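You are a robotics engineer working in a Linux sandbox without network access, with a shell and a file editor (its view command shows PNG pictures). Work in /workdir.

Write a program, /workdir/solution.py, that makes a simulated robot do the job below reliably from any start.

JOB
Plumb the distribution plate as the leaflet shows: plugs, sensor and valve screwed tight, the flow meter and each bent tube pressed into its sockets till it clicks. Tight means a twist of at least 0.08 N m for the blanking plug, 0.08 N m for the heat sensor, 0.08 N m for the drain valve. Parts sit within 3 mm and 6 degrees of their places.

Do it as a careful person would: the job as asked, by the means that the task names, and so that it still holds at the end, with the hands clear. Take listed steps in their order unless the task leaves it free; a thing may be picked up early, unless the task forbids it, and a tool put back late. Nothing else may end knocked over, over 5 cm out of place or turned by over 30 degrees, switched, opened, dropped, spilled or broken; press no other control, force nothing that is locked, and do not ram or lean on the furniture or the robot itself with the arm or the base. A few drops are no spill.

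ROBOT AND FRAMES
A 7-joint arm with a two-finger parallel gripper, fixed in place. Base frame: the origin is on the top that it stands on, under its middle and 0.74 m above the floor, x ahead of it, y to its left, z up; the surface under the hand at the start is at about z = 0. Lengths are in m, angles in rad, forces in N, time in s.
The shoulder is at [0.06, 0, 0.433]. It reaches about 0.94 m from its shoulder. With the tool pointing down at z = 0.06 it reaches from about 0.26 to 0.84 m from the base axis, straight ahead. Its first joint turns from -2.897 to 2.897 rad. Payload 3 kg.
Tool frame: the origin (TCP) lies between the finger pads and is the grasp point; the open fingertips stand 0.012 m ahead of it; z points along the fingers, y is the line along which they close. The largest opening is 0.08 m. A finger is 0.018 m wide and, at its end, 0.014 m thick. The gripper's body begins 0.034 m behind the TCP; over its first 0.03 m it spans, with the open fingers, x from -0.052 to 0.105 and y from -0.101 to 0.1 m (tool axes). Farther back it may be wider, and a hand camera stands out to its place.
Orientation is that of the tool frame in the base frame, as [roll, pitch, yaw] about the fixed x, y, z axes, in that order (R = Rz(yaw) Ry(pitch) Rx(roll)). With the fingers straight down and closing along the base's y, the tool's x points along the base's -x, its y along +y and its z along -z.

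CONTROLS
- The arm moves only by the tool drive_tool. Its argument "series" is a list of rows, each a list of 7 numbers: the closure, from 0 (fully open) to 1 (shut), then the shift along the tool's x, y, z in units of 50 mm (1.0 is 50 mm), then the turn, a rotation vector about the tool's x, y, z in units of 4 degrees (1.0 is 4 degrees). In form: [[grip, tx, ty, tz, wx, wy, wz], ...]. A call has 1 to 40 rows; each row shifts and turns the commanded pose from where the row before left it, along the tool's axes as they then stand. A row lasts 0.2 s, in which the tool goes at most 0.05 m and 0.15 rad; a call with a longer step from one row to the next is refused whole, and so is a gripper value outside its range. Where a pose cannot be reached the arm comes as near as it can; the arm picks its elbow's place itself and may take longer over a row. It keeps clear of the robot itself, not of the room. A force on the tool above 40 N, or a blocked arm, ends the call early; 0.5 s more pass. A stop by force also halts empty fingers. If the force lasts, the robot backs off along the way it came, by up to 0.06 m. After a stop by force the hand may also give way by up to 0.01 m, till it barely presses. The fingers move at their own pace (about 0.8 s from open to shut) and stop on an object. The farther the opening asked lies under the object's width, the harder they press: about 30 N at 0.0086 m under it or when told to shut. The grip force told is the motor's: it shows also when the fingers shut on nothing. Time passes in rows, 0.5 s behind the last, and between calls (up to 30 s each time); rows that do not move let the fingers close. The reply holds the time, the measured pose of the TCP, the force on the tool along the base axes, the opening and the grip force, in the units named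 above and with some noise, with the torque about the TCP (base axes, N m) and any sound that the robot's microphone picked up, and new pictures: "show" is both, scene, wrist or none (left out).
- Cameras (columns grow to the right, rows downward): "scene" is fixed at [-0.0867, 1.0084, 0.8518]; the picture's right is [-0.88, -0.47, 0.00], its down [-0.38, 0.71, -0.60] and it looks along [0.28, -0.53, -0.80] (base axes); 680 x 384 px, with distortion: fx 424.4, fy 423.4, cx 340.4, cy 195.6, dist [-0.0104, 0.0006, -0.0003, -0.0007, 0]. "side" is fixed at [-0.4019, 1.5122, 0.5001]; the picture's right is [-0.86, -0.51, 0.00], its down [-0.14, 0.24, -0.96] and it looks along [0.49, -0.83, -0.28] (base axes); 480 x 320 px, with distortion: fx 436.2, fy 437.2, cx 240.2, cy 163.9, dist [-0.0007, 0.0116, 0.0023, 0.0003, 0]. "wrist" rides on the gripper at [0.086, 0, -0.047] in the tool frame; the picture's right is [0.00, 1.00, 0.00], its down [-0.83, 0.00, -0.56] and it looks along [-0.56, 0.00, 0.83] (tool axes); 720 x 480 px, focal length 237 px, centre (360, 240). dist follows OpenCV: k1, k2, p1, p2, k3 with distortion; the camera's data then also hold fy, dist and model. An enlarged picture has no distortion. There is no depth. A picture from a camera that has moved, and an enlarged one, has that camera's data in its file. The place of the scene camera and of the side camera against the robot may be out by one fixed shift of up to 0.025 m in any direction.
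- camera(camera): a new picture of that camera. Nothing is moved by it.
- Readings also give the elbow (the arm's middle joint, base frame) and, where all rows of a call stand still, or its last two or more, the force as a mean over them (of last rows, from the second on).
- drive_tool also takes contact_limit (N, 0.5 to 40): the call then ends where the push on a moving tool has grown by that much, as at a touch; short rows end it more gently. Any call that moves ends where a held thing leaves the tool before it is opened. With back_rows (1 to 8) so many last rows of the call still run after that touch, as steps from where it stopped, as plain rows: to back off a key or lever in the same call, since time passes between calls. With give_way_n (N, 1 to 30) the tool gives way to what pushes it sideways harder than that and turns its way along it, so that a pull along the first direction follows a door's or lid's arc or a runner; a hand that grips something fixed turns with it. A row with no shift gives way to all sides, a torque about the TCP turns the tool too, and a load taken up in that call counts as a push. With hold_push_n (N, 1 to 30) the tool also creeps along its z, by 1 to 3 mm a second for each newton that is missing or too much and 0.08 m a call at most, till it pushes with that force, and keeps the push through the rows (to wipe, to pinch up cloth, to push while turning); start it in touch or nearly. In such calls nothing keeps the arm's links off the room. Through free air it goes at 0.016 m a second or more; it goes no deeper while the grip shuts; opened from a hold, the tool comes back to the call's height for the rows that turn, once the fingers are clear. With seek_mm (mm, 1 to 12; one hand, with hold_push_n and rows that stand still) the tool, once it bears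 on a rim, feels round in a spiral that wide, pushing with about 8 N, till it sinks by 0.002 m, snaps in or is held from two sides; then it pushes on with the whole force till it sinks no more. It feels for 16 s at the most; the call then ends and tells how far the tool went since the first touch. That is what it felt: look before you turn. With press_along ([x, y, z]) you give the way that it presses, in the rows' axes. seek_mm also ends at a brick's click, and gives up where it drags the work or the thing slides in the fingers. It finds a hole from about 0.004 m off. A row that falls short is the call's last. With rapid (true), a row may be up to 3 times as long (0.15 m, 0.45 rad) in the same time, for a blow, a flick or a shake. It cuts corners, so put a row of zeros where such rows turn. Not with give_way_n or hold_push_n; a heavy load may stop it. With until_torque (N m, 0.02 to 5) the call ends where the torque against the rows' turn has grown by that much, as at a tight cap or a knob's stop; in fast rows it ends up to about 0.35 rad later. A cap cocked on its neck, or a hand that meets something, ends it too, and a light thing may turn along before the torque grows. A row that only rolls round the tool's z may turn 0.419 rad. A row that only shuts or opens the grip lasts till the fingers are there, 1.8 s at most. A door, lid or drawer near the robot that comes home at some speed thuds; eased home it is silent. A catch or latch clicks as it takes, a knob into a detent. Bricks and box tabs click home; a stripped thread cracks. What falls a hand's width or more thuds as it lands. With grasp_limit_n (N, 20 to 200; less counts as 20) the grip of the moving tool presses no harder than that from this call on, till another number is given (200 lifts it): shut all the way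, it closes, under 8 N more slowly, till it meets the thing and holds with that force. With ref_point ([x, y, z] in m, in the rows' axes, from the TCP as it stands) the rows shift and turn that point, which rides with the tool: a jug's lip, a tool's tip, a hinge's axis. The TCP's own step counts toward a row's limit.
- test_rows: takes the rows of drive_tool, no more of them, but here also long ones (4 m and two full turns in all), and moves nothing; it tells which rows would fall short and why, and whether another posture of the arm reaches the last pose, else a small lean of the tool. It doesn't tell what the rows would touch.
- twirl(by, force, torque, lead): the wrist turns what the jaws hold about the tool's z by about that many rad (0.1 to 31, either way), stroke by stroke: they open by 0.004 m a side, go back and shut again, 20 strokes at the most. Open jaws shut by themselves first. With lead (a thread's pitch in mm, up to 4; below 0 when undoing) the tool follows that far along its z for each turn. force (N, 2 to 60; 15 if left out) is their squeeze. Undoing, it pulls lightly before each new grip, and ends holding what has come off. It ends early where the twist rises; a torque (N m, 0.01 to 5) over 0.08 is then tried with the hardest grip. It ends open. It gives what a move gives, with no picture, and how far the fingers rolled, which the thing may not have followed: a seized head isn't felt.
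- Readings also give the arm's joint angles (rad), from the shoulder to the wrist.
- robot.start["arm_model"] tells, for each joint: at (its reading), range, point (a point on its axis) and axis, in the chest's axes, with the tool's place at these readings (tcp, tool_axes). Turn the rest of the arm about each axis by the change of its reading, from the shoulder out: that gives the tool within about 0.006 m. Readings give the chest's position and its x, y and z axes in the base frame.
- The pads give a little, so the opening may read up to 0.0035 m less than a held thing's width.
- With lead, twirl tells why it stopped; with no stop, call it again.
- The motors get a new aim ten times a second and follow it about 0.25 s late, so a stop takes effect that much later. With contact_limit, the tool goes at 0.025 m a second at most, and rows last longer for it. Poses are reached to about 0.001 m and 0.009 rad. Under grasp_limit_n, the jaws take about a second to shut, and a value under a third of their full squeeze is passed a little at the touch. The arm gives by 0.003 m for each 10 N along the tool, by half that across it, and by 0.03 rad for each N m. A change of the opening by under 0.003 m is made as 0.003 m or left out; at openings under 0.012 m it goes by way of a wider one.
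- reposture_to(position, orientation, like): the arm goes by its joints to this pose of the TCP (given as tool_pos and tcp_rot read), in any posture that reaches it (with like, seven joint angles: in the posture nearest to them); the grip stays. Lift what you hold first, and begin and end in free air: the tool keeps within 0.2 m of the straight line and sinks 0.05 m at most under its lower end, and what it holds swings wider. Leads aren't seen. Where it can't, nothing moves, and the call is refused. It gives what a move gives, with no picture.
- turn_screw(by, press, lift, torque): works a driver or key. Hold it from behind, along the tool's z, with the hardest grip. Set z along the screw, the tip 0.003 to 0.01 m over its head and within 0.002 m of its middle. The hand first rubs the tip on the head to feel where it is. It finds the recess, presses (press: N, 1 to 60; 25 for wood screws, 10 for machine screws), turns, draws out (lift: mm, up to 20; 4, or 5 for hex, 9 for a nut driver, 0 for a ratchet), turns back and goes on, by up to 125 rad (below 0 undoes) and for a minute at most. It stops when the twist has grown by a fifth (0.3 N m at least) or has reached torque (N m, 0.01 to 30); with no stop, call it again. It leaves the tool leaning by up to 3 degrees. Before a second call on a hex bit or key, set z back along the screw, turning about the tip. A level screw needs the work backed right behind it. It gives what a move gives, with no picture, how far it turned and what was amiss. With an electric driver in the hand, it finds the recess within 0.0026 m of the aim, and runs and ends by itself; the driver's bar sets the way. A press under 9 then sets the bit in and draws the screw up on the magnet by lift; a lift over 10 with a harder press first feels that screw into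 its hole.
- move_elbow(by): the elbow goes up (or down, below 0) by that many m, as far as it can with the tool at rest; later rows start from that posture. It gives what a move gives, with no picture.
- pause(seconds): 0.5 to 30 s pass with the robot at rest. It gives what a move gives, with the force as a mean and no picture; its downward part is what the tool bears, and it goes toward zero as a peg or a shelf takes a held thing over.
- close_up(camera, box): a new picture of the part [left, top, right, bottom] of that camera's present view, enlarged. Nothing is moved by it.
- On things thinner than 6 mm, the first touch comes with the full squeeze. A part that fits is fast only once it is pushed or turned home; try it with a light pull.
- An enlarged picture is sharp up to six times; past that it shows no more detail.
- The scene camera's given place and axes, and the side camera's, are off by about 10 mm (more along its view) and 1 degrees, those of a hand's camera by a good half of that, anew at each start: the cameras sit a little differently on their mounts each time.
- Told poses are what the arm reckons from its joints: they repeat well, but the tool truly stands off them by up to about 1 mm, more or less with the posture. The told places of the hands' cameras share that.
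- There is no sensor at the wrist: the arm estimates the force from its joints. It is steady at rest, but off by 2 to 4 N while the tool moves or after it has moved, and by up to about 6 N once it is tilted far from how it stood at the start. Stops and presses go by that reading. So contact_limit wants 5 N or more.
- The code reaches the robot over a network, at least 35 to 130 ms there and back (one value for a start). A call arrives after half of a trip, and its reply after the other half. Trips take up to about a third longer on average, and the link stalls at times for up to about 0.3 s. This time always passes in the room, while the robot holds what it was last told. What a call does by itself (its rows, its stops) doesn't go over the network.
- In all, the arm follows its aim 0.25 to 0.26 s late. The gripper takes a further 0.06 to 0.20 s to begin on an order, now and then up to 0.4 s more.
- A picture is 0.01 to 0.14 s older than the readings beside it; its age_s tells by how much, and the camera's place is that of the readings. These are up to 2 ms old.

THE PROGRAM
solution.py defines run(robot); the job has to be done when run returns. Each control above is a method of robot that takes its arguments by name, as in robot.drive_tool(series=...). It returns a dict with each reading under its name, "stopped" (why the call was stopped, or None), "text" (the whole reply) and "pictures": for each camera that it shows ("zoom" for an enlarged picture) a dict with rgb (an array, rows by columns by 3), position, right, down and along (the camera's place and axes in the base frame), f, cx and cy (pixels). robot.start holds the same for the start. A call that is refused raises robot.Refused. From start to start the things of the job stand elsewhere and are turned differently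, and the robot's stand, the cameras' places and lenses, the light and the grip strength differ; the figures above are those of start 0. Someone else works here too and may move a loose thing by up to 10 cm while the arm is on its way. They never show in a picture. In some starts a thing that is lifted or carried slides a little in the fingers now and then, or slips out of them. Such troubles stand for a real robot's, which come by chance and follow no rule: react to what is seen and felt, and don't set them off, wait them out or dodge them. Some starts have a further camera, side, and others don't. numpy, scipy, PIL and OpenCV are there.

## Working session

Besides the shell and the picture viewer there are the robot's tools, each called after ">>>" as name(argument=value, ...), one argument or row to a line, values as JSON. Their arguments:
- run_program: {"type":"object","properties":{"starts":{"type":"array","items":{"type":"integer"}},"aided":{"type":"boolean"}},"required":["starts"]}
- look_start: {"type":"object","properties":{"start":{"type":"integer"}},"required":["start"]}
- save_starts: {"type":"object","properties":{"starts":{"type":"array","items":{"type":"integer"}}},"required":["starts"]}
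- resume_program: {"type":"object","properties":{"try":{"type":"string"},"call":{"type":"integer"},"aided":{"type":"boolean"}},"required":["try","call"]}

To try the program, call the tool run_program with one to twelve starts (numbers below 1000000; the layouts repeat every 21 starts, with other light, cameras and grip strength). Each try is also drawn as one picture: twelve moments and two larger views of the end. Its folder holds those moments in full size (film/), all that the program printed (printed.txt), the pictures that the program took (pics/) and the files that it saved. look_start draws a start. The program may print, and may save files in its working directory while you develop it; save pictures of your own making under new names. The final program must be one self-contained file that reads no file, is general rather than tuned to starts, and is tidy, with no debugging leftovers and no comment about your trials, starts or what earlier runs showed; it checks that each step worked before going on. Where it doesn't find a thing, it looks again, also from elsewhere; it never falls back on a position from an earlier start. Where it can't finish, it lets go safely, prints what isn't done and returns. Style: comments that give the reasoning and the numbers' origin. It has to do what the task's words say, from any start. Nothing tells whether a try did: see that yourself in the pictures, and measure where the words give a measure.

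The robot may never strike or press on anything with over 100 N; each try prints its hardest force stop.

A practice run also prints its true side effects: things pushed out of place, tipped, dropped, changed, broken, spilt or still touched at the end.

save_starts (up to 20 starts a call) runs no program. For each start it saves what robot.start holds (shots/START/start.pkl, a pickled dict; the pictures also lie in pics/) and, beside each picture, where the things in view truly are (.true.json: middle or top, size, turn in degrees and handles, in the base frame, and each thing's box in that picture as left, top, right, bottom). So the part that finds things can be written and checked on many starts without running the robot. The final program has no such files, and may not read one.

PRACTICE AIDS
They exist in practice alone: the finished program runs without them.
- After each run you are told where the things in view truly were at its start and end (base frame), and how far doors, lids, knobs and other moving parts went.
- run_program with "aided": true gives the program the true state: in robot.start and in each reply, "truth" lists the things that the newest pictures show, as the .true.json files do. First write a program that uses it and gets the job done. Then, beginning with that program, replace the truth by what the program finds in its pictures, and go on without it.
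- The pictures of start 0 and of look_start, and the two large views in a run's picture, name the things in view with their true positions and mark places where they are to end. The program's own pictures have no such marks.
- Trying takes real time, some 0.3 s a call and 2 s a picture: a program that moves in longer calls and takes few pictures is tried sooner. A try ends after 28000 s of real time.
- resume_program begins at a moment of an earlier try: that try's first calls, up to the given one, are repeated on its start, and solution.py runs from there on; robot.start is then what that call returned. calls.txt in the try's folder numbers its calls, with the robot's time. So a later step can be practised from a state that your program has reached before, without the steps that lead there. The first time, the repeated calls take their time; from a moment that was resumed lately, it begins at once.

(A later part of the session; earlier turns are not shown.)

```bash
cd /workdir; cat src/30_view.py src/35_shape.py
```

```text
# ------------------------------------------------------------------------------------------------
# Pictures, and the plate as a calibration target
# ------------------------------------------------------------------------------------------------

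# The hand's camera in the tool frame, as the robot's description gives it.
CAMERA = frame(rot(-Y * 0.5962) @ rot(Z * np.pi / 2), [0.086, 0, -0.0475])
FOCAL, CENTRE, PICTURE = 236.6, np.array([360, 240]), np.array([720, 480])


class Seat:
    """How the hand's camera truly sits, and how the arm's error makes pictures drift with their height."""

    def __init__(self, error=np.zeros(8)):
        self.camera, self.drift = CAMERA @ nudge(error), np.r_[error[6:8], 0]

    def place(self, hand):
        pose = hand @ self.camera
        return shifted(pose, self.drift * (pose[2, 3] - 0.12))      # the camera works about 0.12 m up


class View:
    """A picture with the pose of its camera and, for the hand's camera, the hand's pose and opening."""

    def __init__(self, picture, pose, hand=None, opening=OPEN):
        self.rgb, self.f = picture['rgb'], picture['f']
        self.size = np.array(self.rgb.shape[1::-1])
        self.centre = np.array([picture['cx'], picture['cy']]) - 0.5
        self.pose, self.hand, self.opening = pose, hand, opening

    @property
    def eye(self):
        return self.pose[:3, 3]

    @cached_property
    def smooth(self):
        return cv2.GaussianBlur(self.rgb.astype(np.float32), (0, 0), 1.0)

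    @cached_property
    def faint(self):
        """The edge energy that barely counts. Blank table fills much of any picture, so the lower quartile is grain."""
        return np.float32(12 * np.percentile(gradients(self.smooth)[1][::4, ::4], 25) + 4)

    @cached_property
    def edges(self):
        return edge_field(self.smooth, self.faint)

    @cached_property
    def soft_edges(self):
        """The edges blurred by 1.2 mm on the table, with a third channel that is 1 within the picture."""
        soft = cv2.GaussianBlur(self.edges, (0, 0), 0.0012 * self.f / self.eye[2])
        return np.dstack([soft, np.ones(soft.shape[:2], np.float32)])

    @cached_property
    def tones(self):
        """Hue in degrees, saturation and value, after the grey table is made a grey of value 1."""
        few = self.smooth[::6, ::6].reshape(-1, 3)
        pale = few[np.ptp(few, axis=1) <= np.maximum(0.22 * few.max(1), np.percentile(np.ptp(few, axis=1), 10))]
        grey = np.median(pale[pale.sum(1) >= np.median(pale.sum(1))], 0)
        return cv2.cvtColor(self.smooth / (grey + np.float32(1)), cv2.COLOR_RGB2HSV)

    def pixels(self, points):
        q = (points - self.eye) @ self.pose[:3, :3]
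        return q[..., :2] / np.maximum(q[..., 2:], 1e-3) * self.f + self.centre

    def shows(self, uv, margin=0):
        return ((uv >= margin) & (uv <= self.size - 1 - margin)).all(-1)

    def overhead(self, image, T, xs, ys, z=0.0):
        """The image as it falls on the plane z of frame T, sampled at the evenly spaced xs, ys."""
        grid = np.array([[xs[1] - xs[0], 0, xs[0]], [0, ys[1] - ys[0], ys[0]], [0, 0, z], [0, 0, 1]])
        lens = np.array([[self.f, 0, self.centre[0]], [0, self.f, self.centre[1]], [0, 0, 1]])
        return cv2.warpPerspective(image, lens @ (inv(self.pose) @ T @ grid)[:3], (len(xs), len(ys)),
                                   flags=cv2.INTER_LINEAR | cv2.WARP_INVERSE_MAP)


def sample(image, uv, how=cv2.INTER_LINEAR):
    """Samples at an (n, m, 2) array of pixels; 0 outside the image."""
    return cv2.remap(image, uv.astype(np.float32), None, how)


def gradients(image):
    """The colour gradient as a vector at twice its angle, and its energy."""
    gx, gy = cv2.Scharr(image, -1, 1, 0, scale=1 / 32), cv2.Scharr(image, -1, 0, 1, scale=1 / 32)
    xx, yy, xy = (cv2.transform(product, np.ones((1, 3))) for product in (gx * gx, gy * gy, gx * gy))
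    return cv2.merge([xx - yy, 2 * xy]), xx + yy


def edge_field(image, faint):
    """Edges as vectors at twice their angle: as long as 1 for any clear edge, and 0 on average in clutter."""
    vectors, energy = gradients(image)
    return vectors / (energy + faint)[..., None]


def channel_stencil(res, yaw):
    """The blue channels of a plate turned by yaw, drawn at res m a pixel."""
    fine, R = res / 4, rot(Z * yaw)
    half = np.ceil(abs(R[:2, :2]) @ [0.15, 0.1] / res).astype(int)
    image = np.zeros(8 * half[::-1] + 4, np.uint8)
    at = {n: tuple(np.round((R @ node(n))[:2] / fine + 4 * half + 1.5).astype(int).tolist()) for n in NODES}
    for a, b in CHANNELS:
        cv2.line(image, at[a], at[b], 255, int(2 * CHANNEL_HALF_WIDTH / fine))
    for n in NODES:
        cv2.circle(image, at[n], int(SOCKET_RADIUS / fine), 0, -1)
    return cv2.resize(image, None, fx=0.25, fy=0.25, interpolation=cv2.INTER_AREA).astype(np.float32), half


def match_plate(view, around, reach, yaws, res):
    """Correlates the picture with the channels' pattern near a pose. Gives the score and the pose."""
    rgb = view.rgb.astype(np.float32)
    blue = (rgb[..., 2] - rgb[..., 0]) / (rgb.sum(-1) + 60)
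    blue = np.clip(blue - cv2.GaussianBlur(blue, (0, 0), view.f * 0.04), -0.05, 0.1)
    axis = np.arange(-reach - 0.19, reach + 0.19, res)
    top = view.overhead(blue, around, axis, axis, PLATE_TOP)
    top += 0.004 * (np.indices(top.shape).sum(0) % 2)      # a faint chequer keeps blank areas from scoring
    best = -1.0, around
    for yaw in yaws:
        stencil, half = channel_stencil(res, yaw)
        _, score, _, at = cv2.minMaxLoc(cv2.matchTemplate(top, stencil, cv2.TM_CCOEFF_NORMED))
        if score > best[0]:
            best = score, around @ frame(rot(Z * yaw), [*axis[at + half], 0])
    return best


def search_plate(view):
    """The plate anywhere within the arm's reach."""
    _, rough = match_plate(view, frame(p=[*SHOULDER, 0]), 0.75, np.arange(0, 360, 5) * DEG, 0.005)
    return match_plate(view, rough, 0.02, np.arange(-4, 5) * DEG, 0.002)


def channel_borders():
    """Points on the long sides of the blue channels, with their outward normals."""
    points, normals = [], []
    for a, b in CHANNELS:
        a, b = node(a, PLATE_TOP), node(b, PLATE_TOP)
        along = unit(b - a)
        for s in np.arange(0.002, length(b - a), 0.003):
            for normal in np.cross(Z, along), np.cross(along, Z):
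                points.append(a + s * along + CHANNEL_HALF_WIDTH * normal)
                normals.append(normal)
    return np.array(points), np.array(normals)


def measure_channels(view, plate, reach):
    """Finds the channels' borders within reach pixels: model points, pixels and pixel normals."""
    points, normals = channel_borders()
    sight = put(inv(plate), view.eye) - points
    nodes = np.array([node(n)[:2] for n in NODES])
    keep = np.ones(len(points), bool)
    for height in np.linspace(0, SOCKET_TOP - PLATE_TOP, 5):        # not behind a socket
        passing = (points + sight * height / sight[:, 2:])[:, None, :2]
        keep &= length(passing - nodes).min(1) > SOCKET_RADIUS + 0.0025
    uv = view.pixels(put(plate, points))
    keep &= view.shows(uv, reach + 4)
    points, normals, uv = points[keep], normals[keep], uv[keep]
    if len(points) == 0:
        return points, uv, uv
    along = unit(view.pixels(put(plate, points + 1e-3 * np.cross(normals, Z))) - uv)
    across = along[:, ::-1] * [1, -1]
    across *= np.sign(((view.pixels(put(plate, points + 1e-3 * normals)) - uv) * across).sum(1))[:, None]
    image = view.rgb[..., 2] - np.float32(0.4) * view.rgb[..., 0]
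    s = np.arange(-reach - 1, reach + 1.1, 0.5)
    line = uv[:, None] + across[:, None] * s[:, None]
    profile = np.mean([sample(image, line + k * along[:, None]) for k in (-1.5, -0.5, 0.5, 1.5)], 0)
    offset, height = peaks(profile[:, :-2] - profile[:, 2:], s[1:-1])
    good = height > 4
    return points[good], (uv + across * offset[:, None])[good], across[good]


def peaks(curves, s):
    """Place (by a parabola through the top) and height of each row's maximum; 0 high at a row's end."""
    i = curves[:, 1:-1].argmax(1) + 1
    a, b, c = (curves[np.arange(len(i)), i + k] for k in (-1, 0, 1))
    offset = 0.5 * (a - c) / np.minimum(a - 2 * b + c, -1e-6)
    return s[i] + np.clip(offset, -1, 1) * (s[1] - s[0]), np.where((b >= a) & (b >= c), b, 0)


def misfit(view, plate, marks):
    points, uv, across = marks
    return ((view.pixels(put(plate, points)) - uv) * across).sum(1)


def track_plate(view, plate, reaches, sigma):
    """Fits the plate's pose in one picture; sigma holds its six coordinates near the given pose."""
    step, marks = np.zeros(6), None
    for reach in reaches:
        marks = measure_channels(view, plate @ nudge(step), reach)
        if len(marks[0]) < 20:
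            return plate, None
        fit = least_squares(lambda s: np.r_[misfit(view, plate @ nudge(s), marks), s / sigma], step,
                            loss='cauchy', f_scale=reach / 5, x_scale=1e-3)
        step = fit.x
    good = abs(fit.fun[:-6]) < 0.8
    return plate @ nudge(step), [m[good] for m in marks] if good.mean() > 0.5 else None


def adjust(seen, plate, start):
    """The camera's seat and the plate's pose that explain the marks of all pictures best."""
    # The seat is off by some mm and half a degree; the plate is level on the table at z = 0.
    sigma = np.array([0.005, 0.005, 0.01, 0.009, 0.009, 0.009, 0.005, 0.005, 1, 1, 0.0004, 0.001, 0.001, 1])

    def residuals(x):
        parts, seat = [x / sigma], Seat(x)
        for view, marks in seen:
            view.pose = seat.place(view.hand)
            # A picture's marks share the arm's error of about 0.4 pixels, so they count as six readings.
            parts.append(misfit(view, plate @ nudge(x[8:]), marks) / 0.4 * np.sqrt(6 / max(len(marks[0]), 100)))
        return np.concatenate(parts)

    return least_squares(residuals, start, x_scale=1e-3).x


def calibrate(views, plate):
    """Solves for the camera's true seat on the hand and the plate's pose together."""
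    loose, tight = np.array([0.02] * 3 + [0.03] * 3), np.array([0.001] * 3 + [0.003] * 3)
    seen = []
    for view in views:
        score, guess = match_plate(view, plate, 0.03, np.arange(-3, 4) * DEG, 0.002)
        _, marks = track_plate(view, guess, (5, 3, 2), loose)
        if score > 0.35 and marks is not None and len(marks[0]) > 100:
            seen.append((view, marks))
    if len(seen) < 3:
        raise Trouble('the plate shows in too few pictures')
    x = adjust(seen, plate, np.zeros(14))
    seen = []
    for view in views:                  # with the first estimate, glimpses of the plate count too
        view.pose = Seat(x).place(view.hand)
        _, marks = track_plate(view, plate @ nudge(x[8:]), (6, 3, 2), tight)
        if marks is not None and len(marks[0]) > 30:
            seen.append((view, marks))
    x = adjust(seen, plate, x)
    seat, plate = Seat(x), plate @ nudge(x[8:])
    for view in views:
        view.pose = seat.place(view.hand)
    if len(seen) < 5 or np.median([np.median(abs(misfit(view, plate, marks))) for view, marks in seen]) > 0.8:
        raise Trouble('the pictures of the plate disagree')
    return seat, plate

# ------------------------------------------------------------------------------------------------
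# Shapes: boxes and rods that tell distances and hide things, and the lines that show in a picture
# ------------------------------------------------------------------------------------------------


def box(low, high, T=np.eye(4)):
    low, high = np.array(low, float), np.array(high, float)
    return T @ frame(p=(low + high) / 2), abs(high - low) / 2, False


def rod(a, b, radius):
    a, b = np.array(a, float), np.array(b, float)
    along = unit(b - a)
    return frame(swing(Z, along if along[2] >= 0 else -along), (a + b) / 2), [radius, radius, length(b - a) / 2], True


def spaced(a, b, gap):
    """The middles of equal steps from a to b, none longer than gap."""
    a, b = np.asarray(a, float), np.asarray(b, float)
    n = max(1, int(np.ceil(np.linalg.norm(b - a) / gap)))
    return a + np.multiply.outer((np.arange(n) + 0.5) / n, b - a)


class Shape:
    """A union of boxes and rods."""

    def __init__(self, pieces):
        self.frames, self.half, self.round = (np.array(column) for column in zip(*pieces))
        back = np.array([inv(T) for T in self.frames])
        self.turn, self.offset = back[:, :3, :3].reshape(-1, 3).T, back[:, :3, 3]
        reach = np.einsum('kij,kj->ki', abs(self.frames[:, :3, :3]), self.half)
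        self.low, self.high = (self.frames[:, :3, 3] - reach).min(0), (self.frames[:, :3, 3] + reach).max(0)

    def local(self, points):
        return (points @ self.turn).reshape(len(points), -1, 3) + self.offset

    def distance(self, points):
        """Signed distance of each point from the surface."""
        q = abs(self.local(points))
        q[:, self.round, 0] = np.hypot(q[:, self.round, 0], q[:, self.round, 1])
        q -= self.half
        q[:, self.round, 1] = -1
        return (length(np.maximum(q, 0)) + np.minimum(q.max(2), 0)).min(1)

    def hides(self, points, eye, slack=0.0004):
        """Whether the line from each point to the eye runs through the shape, deeper than slack."""
        origin = self.local(points)
        way = self.local(eye[None]) - origin + 1e-12
        half = self.half - slack
        ends = (np.array([-half, half])[:, None] - origin) / way
        enter, leave = ends.min(0).max(2), ends.max(0).min(2)
        a, b = (way[..., :2] ** 2).sum(2), (way * origin)[..., :2].sum(2)
        root = np.sqrt(np.maximum(b * b - a * ((origin[..., :2] ** 2).sum(2) - half[:, 0] ** 2), 0))
        enter = np.where(self.round, np.maximum(enter, (-b - root) / a), enter)
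        leave = np.where(self.round, np.minimum(leave, (-b + root) / a), leave)
        return (np.maximum(enter, 0) < np.minimum(leave, 1)).any(1)

    def skin(self, gap):
        """Points all over the surface, at most gap apart."""
        points = []
        for T, half, is_round in zip(self.frames, self.half, self.round):
            grid = np.stack(np.meshgrid(*[np.linspace(-1, 1, int(2 * h / gap) + 2) for h in half]), -1).reshape(-1, 3)
            grid = grid[abs(grid).max(1) == 1]
            if is_round:
                grid[:, :2] = unit(grid[:, :2]) * abs(grid[:, :2]).max(1, keepdims=True)
            points.append(put(T, grid * half))
        points = np.concatenate(points)
        return points[self.distance(points) > -0.0005]


# A line of an outline is a row of point, tangent and radius. With a radius it stands for one side
# of a round bar, which the eye sees at a place that depends on where it is.
LINE_GAP = 0.002


def lines(points, tangents, radius=0.0):
    tangents = np.broadcast_to(tangents, points.shape)
    return np.concatenate([np.c_[points, tangents, np.full(len(points), r)] for r in sorted({radius, -radius})])


def straight(a, b, radius=0.0):
    return lines(spaced(a, b, LINE_GAP), unit(np.subtract(b, a)), radius)


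def circle(centre, radius):
    angle = spaced(0, 2 * np.pi, LINE_GAP / radius)
    out = np.c_[np.cos(angle), np.sin(angle), 0 * angle]
    return lines(centre + radius * out, np.cross(Z, out))


def box_edges(low, high, radius=0.0):
    corners = np.stack(np.meshgrid(*zip(np.add(low, radius), np.subtract(high, radius))), -1).reshape(-1, 3)
    return np.concatenate([straight(a, b, radius) for a in corners for b in corners
                           if (a != b).sum() == 1 and (b >= a).all()])


class Model:
    """A shape with its outline."""

    def __init__(self, pieces, outline=(np.zeros((0, 7)),)):
        self.shape, self.outline = Shape(pieces), np.concatenate(outline)

    def contour(self, eye):
        """The outline's points and tangents that show from the eye, and how long each looks."""
        points, tangents, radius = self.outline[:, :3], self.outline[:, 3:6], self.outline[:, 6:]
        side = np.cross(tangents, eye - points)
        sine = np.clip(radius / (length(side)[:, None] + 1e-9), -1, 1)
        points = points + radius * (unit(side) * np.sqrt(1 - sine ** 2) + np.cross(unit(side), tangents) * sine)
        seen = ~self.shape.hides(points, eye)
        return points[seen], tangents[seen], (length(side) / length(eye - points))[seen]


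def balanced(weight, normals):
    """Weights that let many parallel lines count for less, since any long edge matches them all."""
    return weight / np.sqrt(np.exp(((normals @ normals.T) ** 2 - 1) / 0.15) @ weight + 3)


def turned(profile, at=np.zeros(3)):
    """Pieces and outline of a lathe part, from rows of radius, lower and upper height."""
    pieces, outline = [], []
    for radius, low, high in profile:
        low, high = at + Z * low, at + Z * high
        pieces.append(rod(low, high, radius))
        outline += [straight(low, high, radius), circle(low, radius), circle(high, radius)]
    return pieces, outline


def bent(corners, radius, bend):
    """Pieces and outline of a tube along right-angled corners, which are rounded with the bend's radius."""
    path = [corners[0]]
    for before, corner, after in zip(corners, corners[1:], corners[2:]):
        u, v = unit(corner - before), unit(after - corner)
        path += [corner + bend * (v - u + u * np.sin(a) - v * np.cos(a)) for a in np.linspace(0, np.pi / 2, 6)]
    path.append(corners[-1])
    spans = list(zip(path, path[1:]))
    return ([rod(a, b, radius) for a, b in spans],
            [straight(a, b, radius) for a, b in spans] + [circle(path[0], radius), circle(path[-1], radius)])


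def fingers(opening):
    """The two fingers in the tool frame: the tip as described, the slanting root as it shows in pictures."""
    pieces = []
    for side in 1, -1:
        T = frame(rot(Z * np.pi * (side < 0)), Y * side * opening / 2)
        pieces += [box([-0.009, 0, -0.007], [0.009, 0.014, 0.012], T),
                   box([-0.0105, -0.006, -0.021], [0.0105, 0.006, 0], T @ frame(rot(X * 0.5), [0, 0.011, -0.005])),
                   box([-0.0105, 0.012, -0.034], [0.0105, 0.027, -0.021], T)]
    return pieces


# The hand's body, the box on its back, the camera with its bracket, and the wrist.
PALM = [box([-0.02, -0.102, -0.11], [0.02, 0.102, -0.034]), box([-0.032, -0.08, -0.11], [0.032, 0.08, -0.06]),
        box([-0.053, -0.016, -0.09], [-0.02, 0.016, -0.043]),
        box([-0.014, -0.014, -0.027], [0.014, 0.014, -0.001], CAMERA),
        box([0.02, -0.014, -0.1], [0.1, 0.014, -0.065]), rod([0, 0, -0.11], [0, 0, -0.2], 0.046)]
```

```bash
cd /workdir; cat src/38_track.py src/40_parts.py src/45_world.py
```

```text
# ------------------------------------------------------------------------------------------------
# Fitting a model's outline to the edges in pictures
# ------------------------------------------------------------------------------------------------


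def doubled(normals):
    x, y = normals[..., 0], normals[..., 1]
    return np.stack([x * x - y * y, 2 * x * y], -1) / (x * x + y * y + 1e-12)[..., None]


def edge_curves(model, T, view, hidden, offsets):
    """Samples the edge strength across the model's outline, at offsets in m.

    Gives the curves, their weights, and how a step of the pose and a shift of the picture move each.
    """
    points, tangents, weight = model.contour(put(inv(T), view.eye))
    uv = view.pixels(put(T, points))
    seen = view.shows(uv, 6) & (put(inv(view.pose) @ T, points)[:, 2] > 0.02)
    seen[seen] = ~hidden(put(T, points[seen]), view)
    points, tangents, weight, uv = points[seen], tangents[seen], weight[seen], uv[seen]
    if len(points) == 0:
        return np.zeros((0, len(offsets))), weight, np.zeros((0, 8))
    across = unit(np.cross(tangents, put(inv(T), view.eye) - points))
    along = view.pixels(put(T, points + 0.0005 * tangents)) - uv
    normal = unit(along[:, ::-1] * [1, -1])
    scale = ((view.pixels(put(T, points + 0.001 * across)) - uv) * normal).sum(1) / 0.001
    line = uv[:, None] + (normal * scale[:, None])[:, None] * offsets[:, None]
    field = np.mean([sample(view.edges, line + k * along[:, None]) for k in (-1.2, -0.4, 0.4, 1.2)], 0)
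    return (field * doubled(normal)[:, None]).sum(2), weight,\
        np.c_[across, np.cross(points, across), across @ T[:3, :3].T @ view.pose[:3, :2]]


def fit_outline(model, T, views, hidden, sigma, reach=0.002, wobble=0.0005):
    """Moves the pose till the outline lies on edges, starting with those within about reach.

    sigma tells how well the pose's six coordinates are known. The arm's error lets each picture but
    the last one shift by about wobble. Gives the pose and, for each view, the edge strength summed
    along the outline and the most that this sum could be.
    """
    start, shifts = T, np.zeros((len(views), 2))
    stiffness = 1 / np.r_[sigma, np.repeat([wobble] * (len(views) - 1) + [1e-6], 2)] ** 2
    for width in np.geomspace(reach, 0.00035, 5):
        offsets = np.linspace(-1, 1, 61) * (3 * width + 2 * wobble)
        parts = [edge_curves(model, T, view, hidden, offsets) for view in views]
        curves, weight, slopes = (np.concatenate(column) for column in zip(*parts))
        owner = np.repeat(np.arange(len(views)), [len(part[1]) for part in parts])
        J = np.zeros((len(owner), 3 + len(views), 2))
        J[:, :3], J[np.arange(len(owner)), 3 + owner] = slopes[:, :6].reshape(-1, 3, 2), slopes[:, 6:]
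        J = J.reshape(len(owner), len(stiffness))
        change = inv(start) @ T
        moved = np.r_[change[:3, 3], rotvec(change[:3, :3]), 0 * shifts.ravel()]
        step = np.r_[np.zeros(6), shifts.ravel()]
        for _ in range(12):
            near = np.maximum(curves, 0) ** 2 * np.exp(-0.5 * ((offsets - (J @ step)[:, None]) / width) ** 2)
            mass = near.sum(1) * (offsets[1] - offsets[0])
            target = near @ offsets / (near.sum(1) + 1e-9)
            # Neighbouring lines share their errors, so ten of them count as one reading.
            w = weight * mass / (mass + 0.0003) / (10 * width ** 2)
            step = np.linalg.solve(J.T @ (J * w[:, None]) + np.diag(stiffness), J.T @ (w * target) - stiffness * moved)
        T, shifts = T @ nudge(step[:6]), step[6:].reshape(-1, 2)
    near = np.exp(-0.5 * ((offsets - (J @ step)[:, None]) / 0.0003) ** 2) + 1e-9
    strength = (curves * near).sum(1) / near.sum(1)
    weight = np.concatenate([balanced(part[1], part[2][:, :3]) for part in parts])
    return T, np.bincount(owner, strength * weight, len(views)), np.bincount(owner, weight, len(views))

# ------------------------------------------------------------------------------------------------
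# The parts. Each has its frame between its feet, z up. Sizes were fitted to close pictures.
# ------------------------------------------------------------------------------------------------

TUBE_RADIUS, BEND_RADIUS = 0.00675, 0.0172
STUB = (0.0063, 0, 0.0047)      # the thread of a screwed part
SEATED = 0.0284                 # height of a part's foot once it is home


class Kind(Model):
    """A sort of part.

    Its colour shows at the points in marks. bars are points and directions along which it has two
    parallel edges, at the distance radius on either side. holds are points, axes and widths for the
    fingers. turns are the poses that look the same, or None for a round part.
    """

    def __init__(self, name, pieces, outline, colour, marks, radius, bars, holds, turns):
        super().__init__(pieces, outline)
        self.name, self.colour, self.marks, self.radius = name, colour, np.array(marks), radius
        self.bars, self.holds, self.turns = bars, holds, turns
        self.middle = (self.shape.low + self.shape.high) / 2
        self.skin = self.shape.skin(0.005)

    @cached_property
    def looks(self):
        """Directions all round; for each, 48 contour points with their tangents, and the contour's worth."""
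        k = np.arange(160) + 0.5
        z, angle = 1 - k / 80, k * np.pi * (3 - np.sqrt(5))
        directions = np.c_[np.sqrt(1 - z * z) * np.cos(angle), np.sqrt(1 - z * z) * np.sin(angle), z]
        rows, worth = [], []
        for direction in directions:
            points, tangents, weight = self.contour(self.middle + 0.3 * direction)
            weight = balanced(weight, unit(np.cross(tangents, direction)))
            pick = np.searchsorted(np.cumsum(weight), (np.arange(48) + 0.5) / 48 * weight.sum())
            rows.append(np.r_[points[pick], tangents[pick]])
            worth.append(weight.sum())
        return directions, np.array(rows, np.float32), np.array(worth)


def fitting(name, profile, bore, colour, marks, holds):
    pieces, outline = turned([STUB] + profile)
    outline += [circle(Z * profile[-1][2], bore)] if bore else []
    bars = [bar for radius, low, high in profile if radius > 0.008
            for bar in ((Z * (low + high) / 2, Z), (Z * (low + high) / 2, X), (Z * high, X))]
    return Kind(name, pieces, outline, colour, np.outer(marks, Z), 0.009, bars,
                [(Z * z, Z, width) for z, width in holds], None)


def feet_frame(a, b):
    """The frame, on the plate, of a part that stands in sockets a and b."""
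    a, b = node(a, SEATED), node(b, SEATED)
    return frame(rot(Z * np.arctan2(*(b - a)[1::-1])), (a + b) / 2)


def tube(colour, height, *nodes):
    corners = put(inv(feet_frame(nodes[0], nodes[-1])), [node(nodes[0], SEATED)] +
                  [node(n, SEATED + height) for n in nodes] + [node(nodes[-1], SEATED)])
    pieces, outline = bent(corners, TUBE_RADIUS, BEND_RADIUS)
    marks, bars, holds = [], [], []
    for a, b in zip(corners, corners[1:]):
        along, span = unit(b - a), length(b - a)
        marks += list(spaced(a + along * 0.012, b - along * 0.012, 0.015))
        bars += [(point, along) for point in spaced(a + along * 0.015, b - along * 0.015, 0.006)]
        room = span / 2 - BEND_RADIUS - 0.004       # the pads keep to the straight part
        holds += [((a + b) / 2 + along * s, along, 2 * TUBE_RADIUS)
                  for s in np.arange(-9, 10) * 0.01 if abs(s) <= room]
    if colour == 'silver':          # its legs mirror whatever they stand on
        marks = [mark for mark in marks if mark[2] > height - 0.001]
    return Kind(colour + ' tube', pieces, outline, colour, marks, TUBE_RADIUS, bars, holds,
                [np.eye(4)] + [frame(rot(Z * np.pi))] * (len(nodes) == 2))


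def flow_meter():
    low, high = np.array([-0.036, -0.014, 0.0195]), np.array([0.036, 0.014, 0.0414])
    pieces, outline = [box(low, high)], [box_edges(low, high, 0.0022), circle(Z * 0.0418, 0.0125)]
    for x in -PITCH / 2, PITCH / 2:
        peg = turned([(TUBE_RADIUS, 0, low[2])], X * x)
        pieces, outline = pieces + peg[0], outline + peg[1]
    marks = [[x, 0, 0.031] for x in (-0.028, -0.022, 0.022, 0.028)]
    bars = [(point, X) for point in spaced([-0.03, 0, 0.031], [0.03, 0, 0.031], 0.005)]
    return Kind('flow meter', pieces, outline, 'black', marks, 0.0145, bars, [], [np.eye(4), frame(rot(Z * np.pi))])


PLUG = fitting('blanking plug', [(0.0091, 0.0047, 0.0157)], 0.003, 'steel', [0.008, 0.013], [(0.0102, 0.018)])
SENSOR = fitting('heat sensor', [(0.0085, 0.0047, 0.015), (0.0059, 0.015, 0.028)], 0,
                 'blue', [0.023, 0.026], [(0.01, 0.017), (0.022, 0.012)])
VALVE = fitting('drain valve', [(0.0096, 0.0047, 0.015), (0.0103, 0.015, 0.0306), (0.0059, 0.0306, 0.0377)], 0.0038,
                'gold', [0.01, 0.02, 0.03], [(0.01, 0.019), (0.019, 0.021), (0.026, 0.021)])
METER = flow_meter()
TUBES = [('blue', 0.042, (4, 0), (4, 2)), ('white', 0.042, (1, 1), (2, 2)), ('red', 0.042, (0, 3), (1, 3)),
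         ('green', 0.064, (0, 1), (3, 2)), ('gold', 0.064, (3, 1), (5, 2)),
         ('silver', 0.086, (2, 3), (5, 1)), ('orange', 0.086, (0, 2), (1, 2), (1, 0))]

# The leaflet's steps in their order: a sort of part and its place on the plate.
STEPS = ([(kind, frame(p=node(port, SEATED))) for kind, port in
          [(PLUG, (0, 0)), (PLUG, (3, 0)), (PLUG, (5, 3)), (VALVE, (5, 0)), (SENSOR, (2, 0))]] +
         [(METER, feet_frame((3, 3), (4, 3)))] + [(tube(*row), feet_frame(row[2], row[-1])) for row in TUBES])
KINDS = list(dict.fromkeys(kind for kind, _ in STEPS))

# ------------------------------------------------------------------------------------------------
# What stands on the table
# ------------------------------------------------------------------------------------------------


class Thing:
    """A model at a pose."""

    def __init__(self, model, pose):
        self.model, self.pose = model, pose


def clearance(things, points, most=0.02):
    """How far each point is from the things and from the table, up to most."""
    flat = points.reshape(-1, 3)
    gap = np.minimum(flat[:, 2], most)
    for thing in things:
        shape = thing.model.shape
        local = put(inv(thing.pose), flat)
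        near = np.flatnonzero(((local > shape.low - most) & (local < shape.high + most)).all(1))
        for chunk in np.array_split(near, len(near) // 4000 + 1) if len(near) else ():
            gap[chunk] = np.minimum(gap[chunk], shape.distance(local[chunk]))
    return gap.reshape(points.shape[:-1])


def screen(things):
    """A test for the points that the things or the hand hide from a view."""
    def hidden(points, view):
        hand = Thing(Model(fingers(view.opening) + PALM[:1]), view.hand)
        behind = np.zeros(len(points), bool)
        for thing in [hand, *things] if len(points) else ():
            back = inv(thing.pose)
            behind |= thing.model.shape.hides(put(back, points), put(back, view.eye))
        return behind
    return hidden


def plate_model():
    pieces, outline = [box([-0.15, -0.1, 0], [0.15, 0.1, PLATE_TOP])], []
    for side in 1, -1:                  # the brackets that hold it down
        pieces += [box([side * 0.15, y - 0.012, 0], [side * 0.166, y + 0.012, 0.003]) for y in (0.07, -0.07)]
    for n in NODES:                     # the rim, and the bore at the bottom of its chamfer
        radius, top, bore, depth = (PORT_RADIUS, PORT_TOP, 0.0057, 0.001) if n in PORTS else \
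            (SOCKET_RADIUS, SOCKET_TOP, 0.0071, 0.0018)
        pieces.append(rod(node(n, PLATE_TOP), node(n, top - depth), radius))
        outline += [circle(node(n, top - 0.0004), radius), circle(node(n, top - depth), bore)]
    points, normals = channel_borders()
    return Model(pieces, outline + [lines(points, np.cross(Z, normals))])


def board(size, extra=()):
    low, high = np.array(size) * [-0.5, -0.5, 0], np.array(size) * [0.5, 0.5, 1]
    edges = box_edges(low, high)
    return Model([box(low, high), *extra], [edges[edges[:, 2] > 0]])


def leaflet_model():
    """A sheet that leans back from its foot on the x axis: its edges, panel lines and the view from above."""
    face = frame(rot(X * 62 * DEG))
    along = [(-0.21, 0.21, 0), (-0.2, 0.2, 0.007), (-0.2, 0.2, 0.094), (0.083, 0.185, 0.009), (0.083, 0.185, 0.078)]
    upward = [(x, 0, 0.15) for x in (-0.21, -0.067, 0.068, 0.21)] + [(x, 0.009, 0.078) for x in (0.083, 0.185)]
    ends = [[[a, y, 0], [b, y, 0]] for a, b, y in along] + [[[x, a, 0], [x, b, 0]] for x, a, b in upward]
    return Model([box([-0.21, 0, -0.16], [0.21, 0.302, 0], face)], [straight(*put(face, pair)) for pair in ends])


PLATE, LEAFLET = plate_model(), leaflet_model()
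# The wooden racks lie square to the plate. One has a post that props up the orange tube.
BOARDS = [board([0.184, 0.22, 0.02]), board([0.19, 0.16, 0.02], [rod([0.075, 0.018, 0.02], [0.075, 0.018, 0.084], 0.005)]),
          board([0.2, 0.036, 0.01])]
# The slab that the robot is bolted to, its pedestal, and the robot's foot, in the base frame.
STAND = Thing(Model([box([-0.25, -0.127, 0.065], [0.15, 0.217, 0.102]), rod([-0.01, 0.045, 0], [-0.01, 0.045, 0.07], 0.125),
                     rod([0.04, 0, 0.1], [0.04, 0, 0.45], 0.095)]), np.eye(4))
```

```bash
cd /workdir; cat src/50_find.py; cat dev/util.py dev/common.py dev/exp_head.py dev/f0.py dev/f1.py
```

```text
# ------------------------------------------------------------------------------------------------
# Finding things in a set of views
# ------------------------------------------------------------------------------------------------

# Hue and its spread in degrees, then the ranges of saturation and of value (the table is 1), as measured.
COLOURS = {'red': (4, 10, 0.35, 1, 0.3, 9), 'orange': (25, 5, 0.55, 1, 0.4, 9), 'gold': (46, 7, 0.52, 1, 0.45, 9),
           'green': (108, 20, 0.35, 1, 0.3, 9), 'blue': (216, 9, 0.45, 1, 0.3, 9), 'wood': (38, 4, 0.27, 0.58, 0.55, 9),
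           'black': (0, 180, 0, 0.3, 0, 0.5), 'white': (0, 180, 0, 0.14, 0.8, 9),
           'silver': (0, 180, 0, 0.45, 0.65, 9), 'steel': (0, 180, 0, 0.2, 0.65, 9)}


def likeness(tones, colour):
    """How well hue, saturation and value suit a colour, from 0 to 1."""
    hue, spread, *limits = COLOURS[colour]
    off = abs((tones[..., 0] - hue + 180) % 360 - 180)
    fits = [(spread - off) / 5, (tones[..., 1] - limits[0]) / 0.15, (limits[1] - tones[..., 1]) / 0.15,
            (tones[..., 2] - limits[2]) / 0.2, (limits[3] - tones[..., 2]) / 0.2]
    return np.clip(1 + np.min(fits, 0), 0, 1)


def colour_support(views, points, colour):
    """For each row of points, the share of its sightings that show the colour."""
    total = count = 0
    for view in views:
        uv = view.pixels(points)
        inside = view.shows(uv)
        total = total + (likeness(sample(view.tones, uv, cv2.INTER_NEAREST), colour) * inside).mean(1)
        count = count + inside.mean(1)
    return total / (count + 0.2)


def edge_support(view, poses, outline):
    """For each pose, the edge strength under its points, and the share of them within the picture.

    outline holds the points, then as many tangents; one set for each pose or one for all.
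    """
    seen = (inv(view.pose) @ poses).astype(np.float32)
    points, tangents = np.split(outline @ seen[:, :3, :3].transpose(0, 2, 1), 2, axis=1)
    points = points + seen[:, None, :3, 3]
    flat = points[..., :2] / np.maximum(points[..., 2:], 0.01)
    field = sample(view.soft_edges, flat * view.f + view.centre.astype(np.float32))
    along = doubled(tangents[..., :2] - flat * tangents[..., 2:])
    return -(field[..., :2] * along).sum(2).mean(1), field[..., 2].mean(1)


CHANCE = 0.15       # the edge strength that a contour finds in clutter once it is fitted


def rough_score(kind, poses, views):
    """Edges under the contour times the colour within, over the views that show each pose."""
    directions, contours, worth = kind.looks
    middles = poses[:, :3, :3] @ kind.middle + poses[:, :3, 3]
    total, count = np.zeros((2, len(poses)))
    for view in views:
        shown = np.flatnonzero(view.shows(view.pixels(middles), -30))
        if len(shown):
            toward = np.einsum('nij,ni->nj', poses[shown, :3, :3], view.eye - middles[shown])
            look = (toward @ directions.T).argmax(1)
            strength, share = edge_support(view, poses[shown], contours[look])
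            total[shown] += (strength - CHANCE * share) * np.sqrt(worth[look] / worth.mean())
            count[shown] += share
    return (CHANCE + total / (count + 0.7)) * (0.2 + 0.8 * colour_support(views, carry(poses, kind.marks), kind.colour))


def restful(kind, poses, known):
    """From 1 for poses in which a part can rest, down to 0.5 for those that float, topple or pierce something."""
    skin = carry(poses, kind.skin)
    gap = clearance(known, skin)
    in_hole = (poses[:, 2, 2:3] > 0.98) & (kind.skin[:, 2] < 0.021) & (skin[..., 2] > 0.001)
    pierce = np.where(in_hole, 0, -gap).max(1) - 0.002
    # On every side of its weight, some point of it has to touch something.
    sides = np.array([rot(Z * k * np.pi / 6)[0] for k in range(12)])
    out = (skin - skin.mean(1, keepdims=True)) @ sides.T - 3 * np.maximum(gap - 0.002, 0)[..., None]
    topple = -out.max(1).min(1)
    return 0.5 + 0.5 * np.exp(-(np.maximum(pierce, 0) / 0.003) ** 2 - (np.maximum(topple, 0) / 0.005) ** 2)


def find_board(model, views, plate):
    """A rack: the place where wood fills its outline and ends there."""
    xs, ys = np.arange(-0.5, 0.5, 0.002), np.arange(-0.3, 0.3, 0.002)
    half = model.shape.half[0]
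    maps = [view.overhead(np.dstack([likeness(view.tones, 'wood'), np.ones(view.size[::-1], np.float32)]),
                          plate, xs, ys, 2 * half[2]) for view in views]
    wood, count = np.sum(maps, 0).transpose(2, 0, 1)
    size = np.round(half[:2] * 2 / 0.002).astype(int)
    inner, outer = (cv2.boxFilter(wood / (count + 0.1), -1, tuple((size + more).tolist()), normalize=False) for more in (0, 12))
    score = inner / size.prod() - 2 * (outer - inner) / ((size + 12).prod() - size.prod())
    _, best, _, (i, j) = cv2.minMaxLoc(score)
    sigma = np.array([0.004, 0.004, 1e-4, 1e-4, 1e-4, 0.01])
    pose, found, seen = fit_outline(model, shifted(plate, plate[:3, :3] @ [xs[i], ys[j], 0]), views, screen([]), sigma, 0.003)
    if best < 0.25 or found.sum() < 0.3 * seen.sum():
        raise Trouble('a rack does not show clearly')
    return Thing(model, pose)


def find_leaflet(views, plate):
    """The leaflet behind the plate: its level lines tell its distance and turn, its upright ones the rest."""
    def best(poses, rows):
        outline = np.r_[rows[::4, :3], rows[::4, 3:6]].astype(np.float32)
        strength, share = np.sum([edge_support(view, poses, outline) for view in views], 0)
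        return poses[np.argsort(-strength / (share + 1))]

    level = abs(LEAFLET.outline[:, 3]) > 0.5
    rough = best(np.array([plate @ frame(rot(Z * yaw), Y * y) for y in np.arange(0.11, 0.33, 0.0015)
                           for yaw in np.arange(-20, 20.1, 0.7) * DEG]), LEAFLET.outline[level & (LEAFLET.outline[:, 0] ** 2 < 0.03)])
    pose = best(np.array([T @ frame(p=X * x) for T in rough[:20] for x in np.arange(-0.2, 0.2, 0.002)]), LEAFLET.outline)[0]
    pose, found, seen = fit_outline(LEAFLET, pose, views, screen([]), np.array([0.004, 0.004, 1e-4, 0.005, 1e-4, 0.02]))
    if found.sum() < 0.25 * seen.sum():
        raise Trouble('the leaflet does not show clearly')
    return Thing(LEAFLET, pose)


def find_bars(views, plate, region, radii):
    """Points where the views agree on two level, parallel edges at a radius to either side.

    Gives points, directions and strengths for each radius. The views are laid over each other at one
    height after another; only what is at that height stays sharp.
    """
    res, turns = 0.002, np.arange(12) * 15 * DEG
    blunt = np.array(radii) == PLUG.radius      # a fitting has edges across it too
    xs, ys, zs = np.arange(*region[0], res), np.arange(*region[1], res), np.arange(0.007, 0.125, 0.004)
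    strength = np.zeros((len(radii), len(zs), len(ys), len(xs)), np.float32)
    heading = np.zeros(strength.shape, np.uint8)
    for k, z in enumerate(zs):
        field, count = 0, 0.7
        for view in views:
            inside = cv2.erode(view.overhead(np.ones(view.size[::-1], np.float32), plate, xs, ys, z), np.ones((5, 5)))
            field = field + edge_field(view.overhead(view.smooth, plate, xs, ys, z), 3 * view.faint) * inside[..., None]
            count = count + inside
        field /= count[..., None]
        pairs = []
        for turn in turns:
            along = np.array([np.cos(turn), np.sin(turn)])
            edge = -field @ doubled(along).astype(np.float32)
            edge = sum(slide(edge, along * s) for s in (-2, -1, 0, 1, 2)) / 5
            pairs.append([np.minimum(*(slide(edge, along[::-1] * [side, -side] * radius / res) for side in (1, -1)))
                          for radius in radii])
        pairs = np.array(pairs)
        pairs[:, blunt] = np.minimum(pairs[:, blunt], 0.1 + 2 * np.roll(pairs[:, blunt], 6, 0))
        strength[:, k], heading[:, k] = pairs.max(0), pairs.argmax(0)
    bars = {}
    for radius, volume, index in zip(radii, strength, heading):
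        k, j, i = np.nonzero((volume == maximum_filter(volume, (3, 5, 5))) & (volume > 0.06))
        turn = turns[index[k, j, i]]
        bars[radius] = (put(plate, np.c_[xs[i], ys[j], zs[k]]), np.c_[np.cos(turn), np.sin(turn), 0 * turn] @ plate[:3, :3].T,
                        volume[k, j, i])
    return bars


def slide(image, by):
    return cv2.warpAffine(image, np.array([[1, 0, by[0]], [0, 1, by[1]]]), image.shape[::-1])


def spread_out(points, order, gap, most):
    """The first of the points in the given order that are at least gap apart."""
    chosen = []
    while len(order) and len(chosen) < most:
        chosen.append(order[0])
        order = order[length(points[order] - points[order[0]]) > gap]
    return np.array(chosen, int)


def guesses(kind, points, directions):
    """All poses that lay one of the part's bars on a found one, with the part near enough to the table."""
    laid = []
    for point, along in kind.bars:
        side = Y if abs(along[2]) > 0.5 else np.cross(Z, along)
        own = inv(frame(np.c_[along, side, np.cross(along, side)], point))
        rolls = [0] if kind.turns is None and along[2] else np.arange(24) * 15 * DEG
        laid += [frame(rot(Z * flip) @ rot(X * roll)) @ own for flip in (0, np.pi) for roll in rolls]
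    laid = np.array(laid)
    depth = carry(laid, kind.skin)[..., 2].min(1)
    poses = []
    for point, along in zip(points, directions):
        lowest = point[2] + depth
        poses.append(frame(np.c_[along, np.cross(Z, along), Z], point) @ laid[(lowest > -0.006) & (lowest < 0.045)])
    return np.concatenate(poses)


def climb(kind, poses, views, rounds=7):
    """Lets each pose wander to a better score, in ever smaller random steps."""
    chance = np.random.default_rng(0)
    swing_size = min(0.25, 0.005 / length(kind.shape.high - kind.middle))
    for size in np.geomspace(1, 0.3, rounds):
        steps = chance.normal(size=(len(poses), 16, 6)) * (chance.random((len(poses), 16, 6)) < 0.5)
        steps[:, 0] = 0
        turn = Rotation.from_rotvec(steps[..., 3:].reshape(-1, 3) * swing_size * size).as_matrix()
        moves = np.tile(np.eye(4), (len(turn), 1, 1))
        moves[:, :3, :3] = turn
        moves[:, :3, 3] = steps[..., :3].reshape(-1, 3) * 0.002 * size + kind.middle - turn @ kind.middle
        tries = poses[:, None] @ moves.reshape(-1, 16, 4, 4)
        scores = rough_score(kind, tries.reshape(-1, 4, 4), views).reshape(-1, 16)
        poses = tries[np.arange(len(poses)), scores.argmax(1)]
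    return poses, scores.max(1)


def signature(kind, poses):
    """Numbers that are alike for poses that look alike."""
    ends = carry(poses, kind.marks[[0, -1]] if kind.turns else np.outer([0, 1], Z) * 0.02)
    return np.c_[ends.mean(1), abs(ends[:, 0] - ends[:, 1]) / 2, carry(poses, [kind.middle + Z * 0.01])[:, 0]]


def judge(kind, pose, views, known):
    """Fits a pose to the views, and scores it by what shows of it past the known things."""
    near = [view for view in views if view.shows(view.pixels(put(pose, kind.marks))).any()]
    pose, found, seen = fit_outline(kind, pose, near, screen(known), np.array([0.002] * 3 + [0.1] * 3), 0.0012)
    whole = kind.looks[2].mean()
    edges = (found - CHANCE * seen) @ (1 / np.sqrt(seen * whole + 1e-9)) / (np.minimum(3 * seen / whole, 1).sum() + 0.3)
    colour = colour_support(near, put(pose, kind.marks)[None], kind.colour)[0]
    return pose, (CHANCE + edges) * (0.2 + 0.8 * min(1, colour / 0.6)) * restful(kind, pose[None], known)[0]


def find_kind(kind, count, bars, views, known):
    """The best poses for a sort of part that differ from each other, as rows of score and pose."""
    points, directions, strength = bars
    free = clearance(known, points) > 0.003
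    points, directions, strength = points[free], directions[free], strength[free]
    tint = colour_support(views, points[:, None] + (Z * 0.008 if kind is SENSOR else 0), kind.colour)
    seeds = spread_out(points, np.argsort(-strength * (0.1 + tint)), 0.005, 60 if kind.turns else 100 * count)
    poses = guesses(kind, points[seeds], directions[seeds])
    scores = np.concatenate([rough_score(kind, some, views) for some in np.array_split(poses, len(poses) // 3000 + 1)])
    poses = poses[spread_out(signature(kind, poses), np.argsort(-scores), 0.004, 400)]
    scores = rough_score(kind, poses, views) * restful(kind, poses, known)
    poses, scores = climb(kind, poses[spread_out(signature(kind, poses), np.argsort(-scores), 0.006, 60)], views)
    scores *= restful(kind, poses, known)
    found = []
    for i in spread_out(signature(kind, poses), np.argsort(-scores), 0.005, 2 + 4 * count):
        pose, score = judge(kind, poses[i], views, known)
        found.append((score, pose, scores[i]))
    return sorted(found, key=lambda row: -row[0])
from lib import *
import pickle,time,glob,json,sys
np.set_printoptions(suppress=True,linewidth=200,precision=2)
def unpack(p,seat=Seat()):
    return View({**p,'rgb':cv2.imdecode(p['rgb'],1)},seat.place(p['hand']),p['hand'],p.get('opening',0.08))
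def save(name,ims,cols,sc=1):
    h=max(x.shape[0] for x in ims);w=max(x.shape[1] for x in ims);b=[]
    for x in ims:
        if x.ndim==2: x=np.dstack([x]*3)
        y=np.zeros((h,w,3),np.uint8);y[:x.shape[0],:x.shape[1]]=np.clip(x,0,255)
        b.append(y if sc==1 else cv2.resize(y,None,fx=sc,fy=sc,interpolation=cv2.INTER_AREA if sc<1 else cv2.INTER_CUBIC))
    while len(b)%cols: b.append(np.zeros_like(b[0]))
    cv2.imwrite('/workdir/pics/'+name+'.png',np.vstack([np.hstack(b[i:i+cols]) for i in range(0,len(b),cols)])[...,::-1])
def draw(view,model,T,im=None,col=(255,0,255),hidden=None,sc=1):
    im=(view.rgb.copy() if sc==1 else cv2.resize(view.rgb,None,fx=sc,fy=sc,interpolation=cv2.INTER_CUBIC)) if im is None else im
    p,t,w=model.contour(put(inv(T),view.eye))
    if hidden is not None and len(p):
        k=~hidden(put(T,p),view);p,t=p[k],t[k]
    for a,b in zip(view.pixels(put(T,p-t*.0004)),view.pixels(put(T,p+t*.0004))):
        if abs(a).max()<5000 and abs(b).max()<5000: cv2.line(im,tuple((((a+.5)*sc-.5)*16).astype(int).tolist()),tuple((((b+.5)*sc-.5)*16).astype(int).tolist()),col,1,cv2.LINE_AA,4)
    return im
def nohide(p,v): return np.zeros(len(p),bool)
def kind_of(t):
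    return [k for k in KINDS if k.name==t['name'].replace('bent ','')][0]
def true_pose(t):
    k=kind_of(t);H=[T for kk,T in STEPS if kk is k][0]
    R=rot(Z*t['yaw']*DEG)@H[:3,:3]
    return frame(R,[*t['centre'][:2],t['foot_top_z'][0]])
def crop(v,k,T,size=240,hidden=None,txt=''):
    c=v.pixels(put(T,k.middle));h=max(20,length(k.shape.high-k.middle)*1.35*v.f/put(inv(v.pose),put(T,k.middle))[2]);z=size/2/h
    M=np.array([[z,0,size/2-z*c[0]],[0,z,size/2-z*c[1]]])
    w=View(dict(rgb=cv2.warpAffine(v.rgb,M,(size,size),flags=cv2.INTER_CUBIC),f=v.f*z,cx=0,cy=0),v.pose,v.hand,v.opening);w.centre=M@[*v.centre,1]
    im=draw(w,k,T,hidden=hidden);cv2.putText(im,txt,(2,14),0,.5,(255,255,0),1);return im
def bestviews(V,k,T):
    p=put(T,k.middle)
    return sorted([v for v in V if v.shows(v.pixels(p),15)],key=lambda v:length(v.eye-p))
SURVEY=[((0.0,0.0),0),((0.0,0.02),-1.3),((-0.22,0.05),-1.3),((-0.25,-0.03),0),((-0.2,-0.08),1.5),((0.02,0.02),1.5),((0.0,-0.05),2.9),((0.12,-0.13),2.6),((0.25,-0.03),3.1),((0.40,0.02),2.7),((0.33,0.1),1.3),((0.16,0.14),0),((0.36,0.12),-1.3)]
def viewpoint(target,distance,spin,slant,ahead=20*DEG):
    x,y=target[:2]-SHOULDER
    heading=np.arctan2(y,x)+spin
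    sight=rot(Z*heading)@np.array([np.sin(slant),0,-np.cos(slant)])
    R=rot(Z*heading)@rot(-Y*(slant-ahead))@hand_down(0)
    return frame(R,target-sight*distance-R@CAMERA[:3,3])
def snap(robot,a,box):
    r=robot.close_up(camera='wrist',box=[int(b) for b in box]);p=r['pictures']['zoom']
    return p
def pack(p,a):
    q=dict(p);q['rgb']=cv2.imencode('.png',p['rgb'])[1];q['hand']=a.pose;q['opening']=a.width;q['joints']=a.reply['joint angles'];return q

def calib(robot,a,n=7):
    sc,plate=search_plate(View(robot.start['pictures']['scene']))
    a.follow([shifted(a.aim,Z*max(0,0.33-a.aim[2,3]))])
    def choose(c,spins,opts):
        L=[(spin,sl,d) for spin in spins for sl,d in opts]
        Ts=[viewpoint(c,d,spin,sl*DEG) for spin,sl,d in L]
        q,room=a.joints.solve(Ts)
        for T,r,l in zip(Ts,room,L):
            cam=put(inv(plate),put(T,[[0.115,0,-0.05],[0,.1,-.03],[0,-.1,-.03],[0,0,0]]))
            if (cam[:,1]>0.17+0.53*cam[:,2]).any() or r<0.1: continue
            if a.reposture(T): return l
    choose(plate[:3,3],(0,),[(20,.4)])
    sc,plate=match_plate(View(snap(robot,a,[120,0,600,320])),plate,0.1,np.arange(-6,7)*DEG,0.003)
    pics=[]
    for k,(xy,spin) in enumerate(SURVEY[:n]):
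        l=choose(put(plate,[*xy,0]),(spin,spin+0.4,spin+0.8),((20,.34),(30,.36),(10,.34),(40,.4)))
        if l: pics.append(pack(snap(robot,a,[120,0,600,320]),a))
    V=[View({**p,'rgb':cv2.imdecode(p['rgb'],1)}) for p in pics]
    mount,plate=calibrate(V,plate)
    print('mount=np.array(%s)\nplate=np.array(%s)'%(np.round(mount,6).tolist(),np.round(plate,6).tolist()))
    return mount,plate,pics
def say(a,tag):
    r=a.reply
    print(tag,'t',r['t'],'p',a.pose[:3,3]*1e3,'F',a.force,'T',np.array(r['ft_torque']),'w %.1f'%(a.width*1e3),'gf',r['gripper_force'],'stop',r['stopped'],{k:v for k,v in r.items() if 'sound' in k})
np.set_printoptions(suppress=True,linewidth=200,precision=2)
import pickle,time
def err6(a,T):
    return np.r_[(a.pose[:3,3]-T[:3,3]),rotvec(a.pose[:3,:3]@T[:3,:3].T)]*1e3
from util import *
D=pickle.load(open('old.pkl','rb'))
for s in map(int,sys.argv[1:]):
    d=D[s];V=[unpack(p,d['seat']) for p in d['pics']];pl=d['plate']
    P=[find_board(b,V,pl).pose for b in BOARDS]+[find_leaflet(V,pl).pose]
    pickle.dump((P,find_bars(V,pl,((-.42,.54),(-.36,.32)),sorted({k.radius for k in KINDS}))),open(f'cache{s}.pkl','wb'))
from util import *
D=pickle.load(open('old.pkl','rb'));ims=[]
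for s in map(int,sys.argv[2:]):
    d=D[s];V=[unpack(p,d['seat']) for p in d['pics']];pl=d['plate'];t0=time.time()
    P,bars=pickle.load(open(f'cache{s}.pkl','rb'))
    known=[Thing(PLATE,pl),STAND]+[Thing(m,p) for m,p in zip(BOARDS+[LEAFLET],P)]
    for k in KINDS:
        if not any(n in k.name for n in sys.argv[1].split(',')): continue
        tr=[t for t in d['truth'] if t['name'].replace('bent ','')==k.name];o=[]
        R=find_kind(k,len(tr),bars[k.radius],V,known)
        R=[R[i] for i in spread_out(np.array([put(r[1],k.middle) for r in R]),np.arange(len(R)),.012,len(tr)+2)]
        for sc,T,ro in R:
            e=[(length(put(T,k.middle)-t['centre']),abs(lean(T)/DEG-t['tilt'])) for t in tr] or [(1,0)]
            e=min(e);o.append('%.2f/%.2f'%(sc,ro)+('(%d,%d)'%(e[0]*1e3,e[1]) if e[0]<.03 else ''))
        print(s,'%-14s'%k.name,*o)
```

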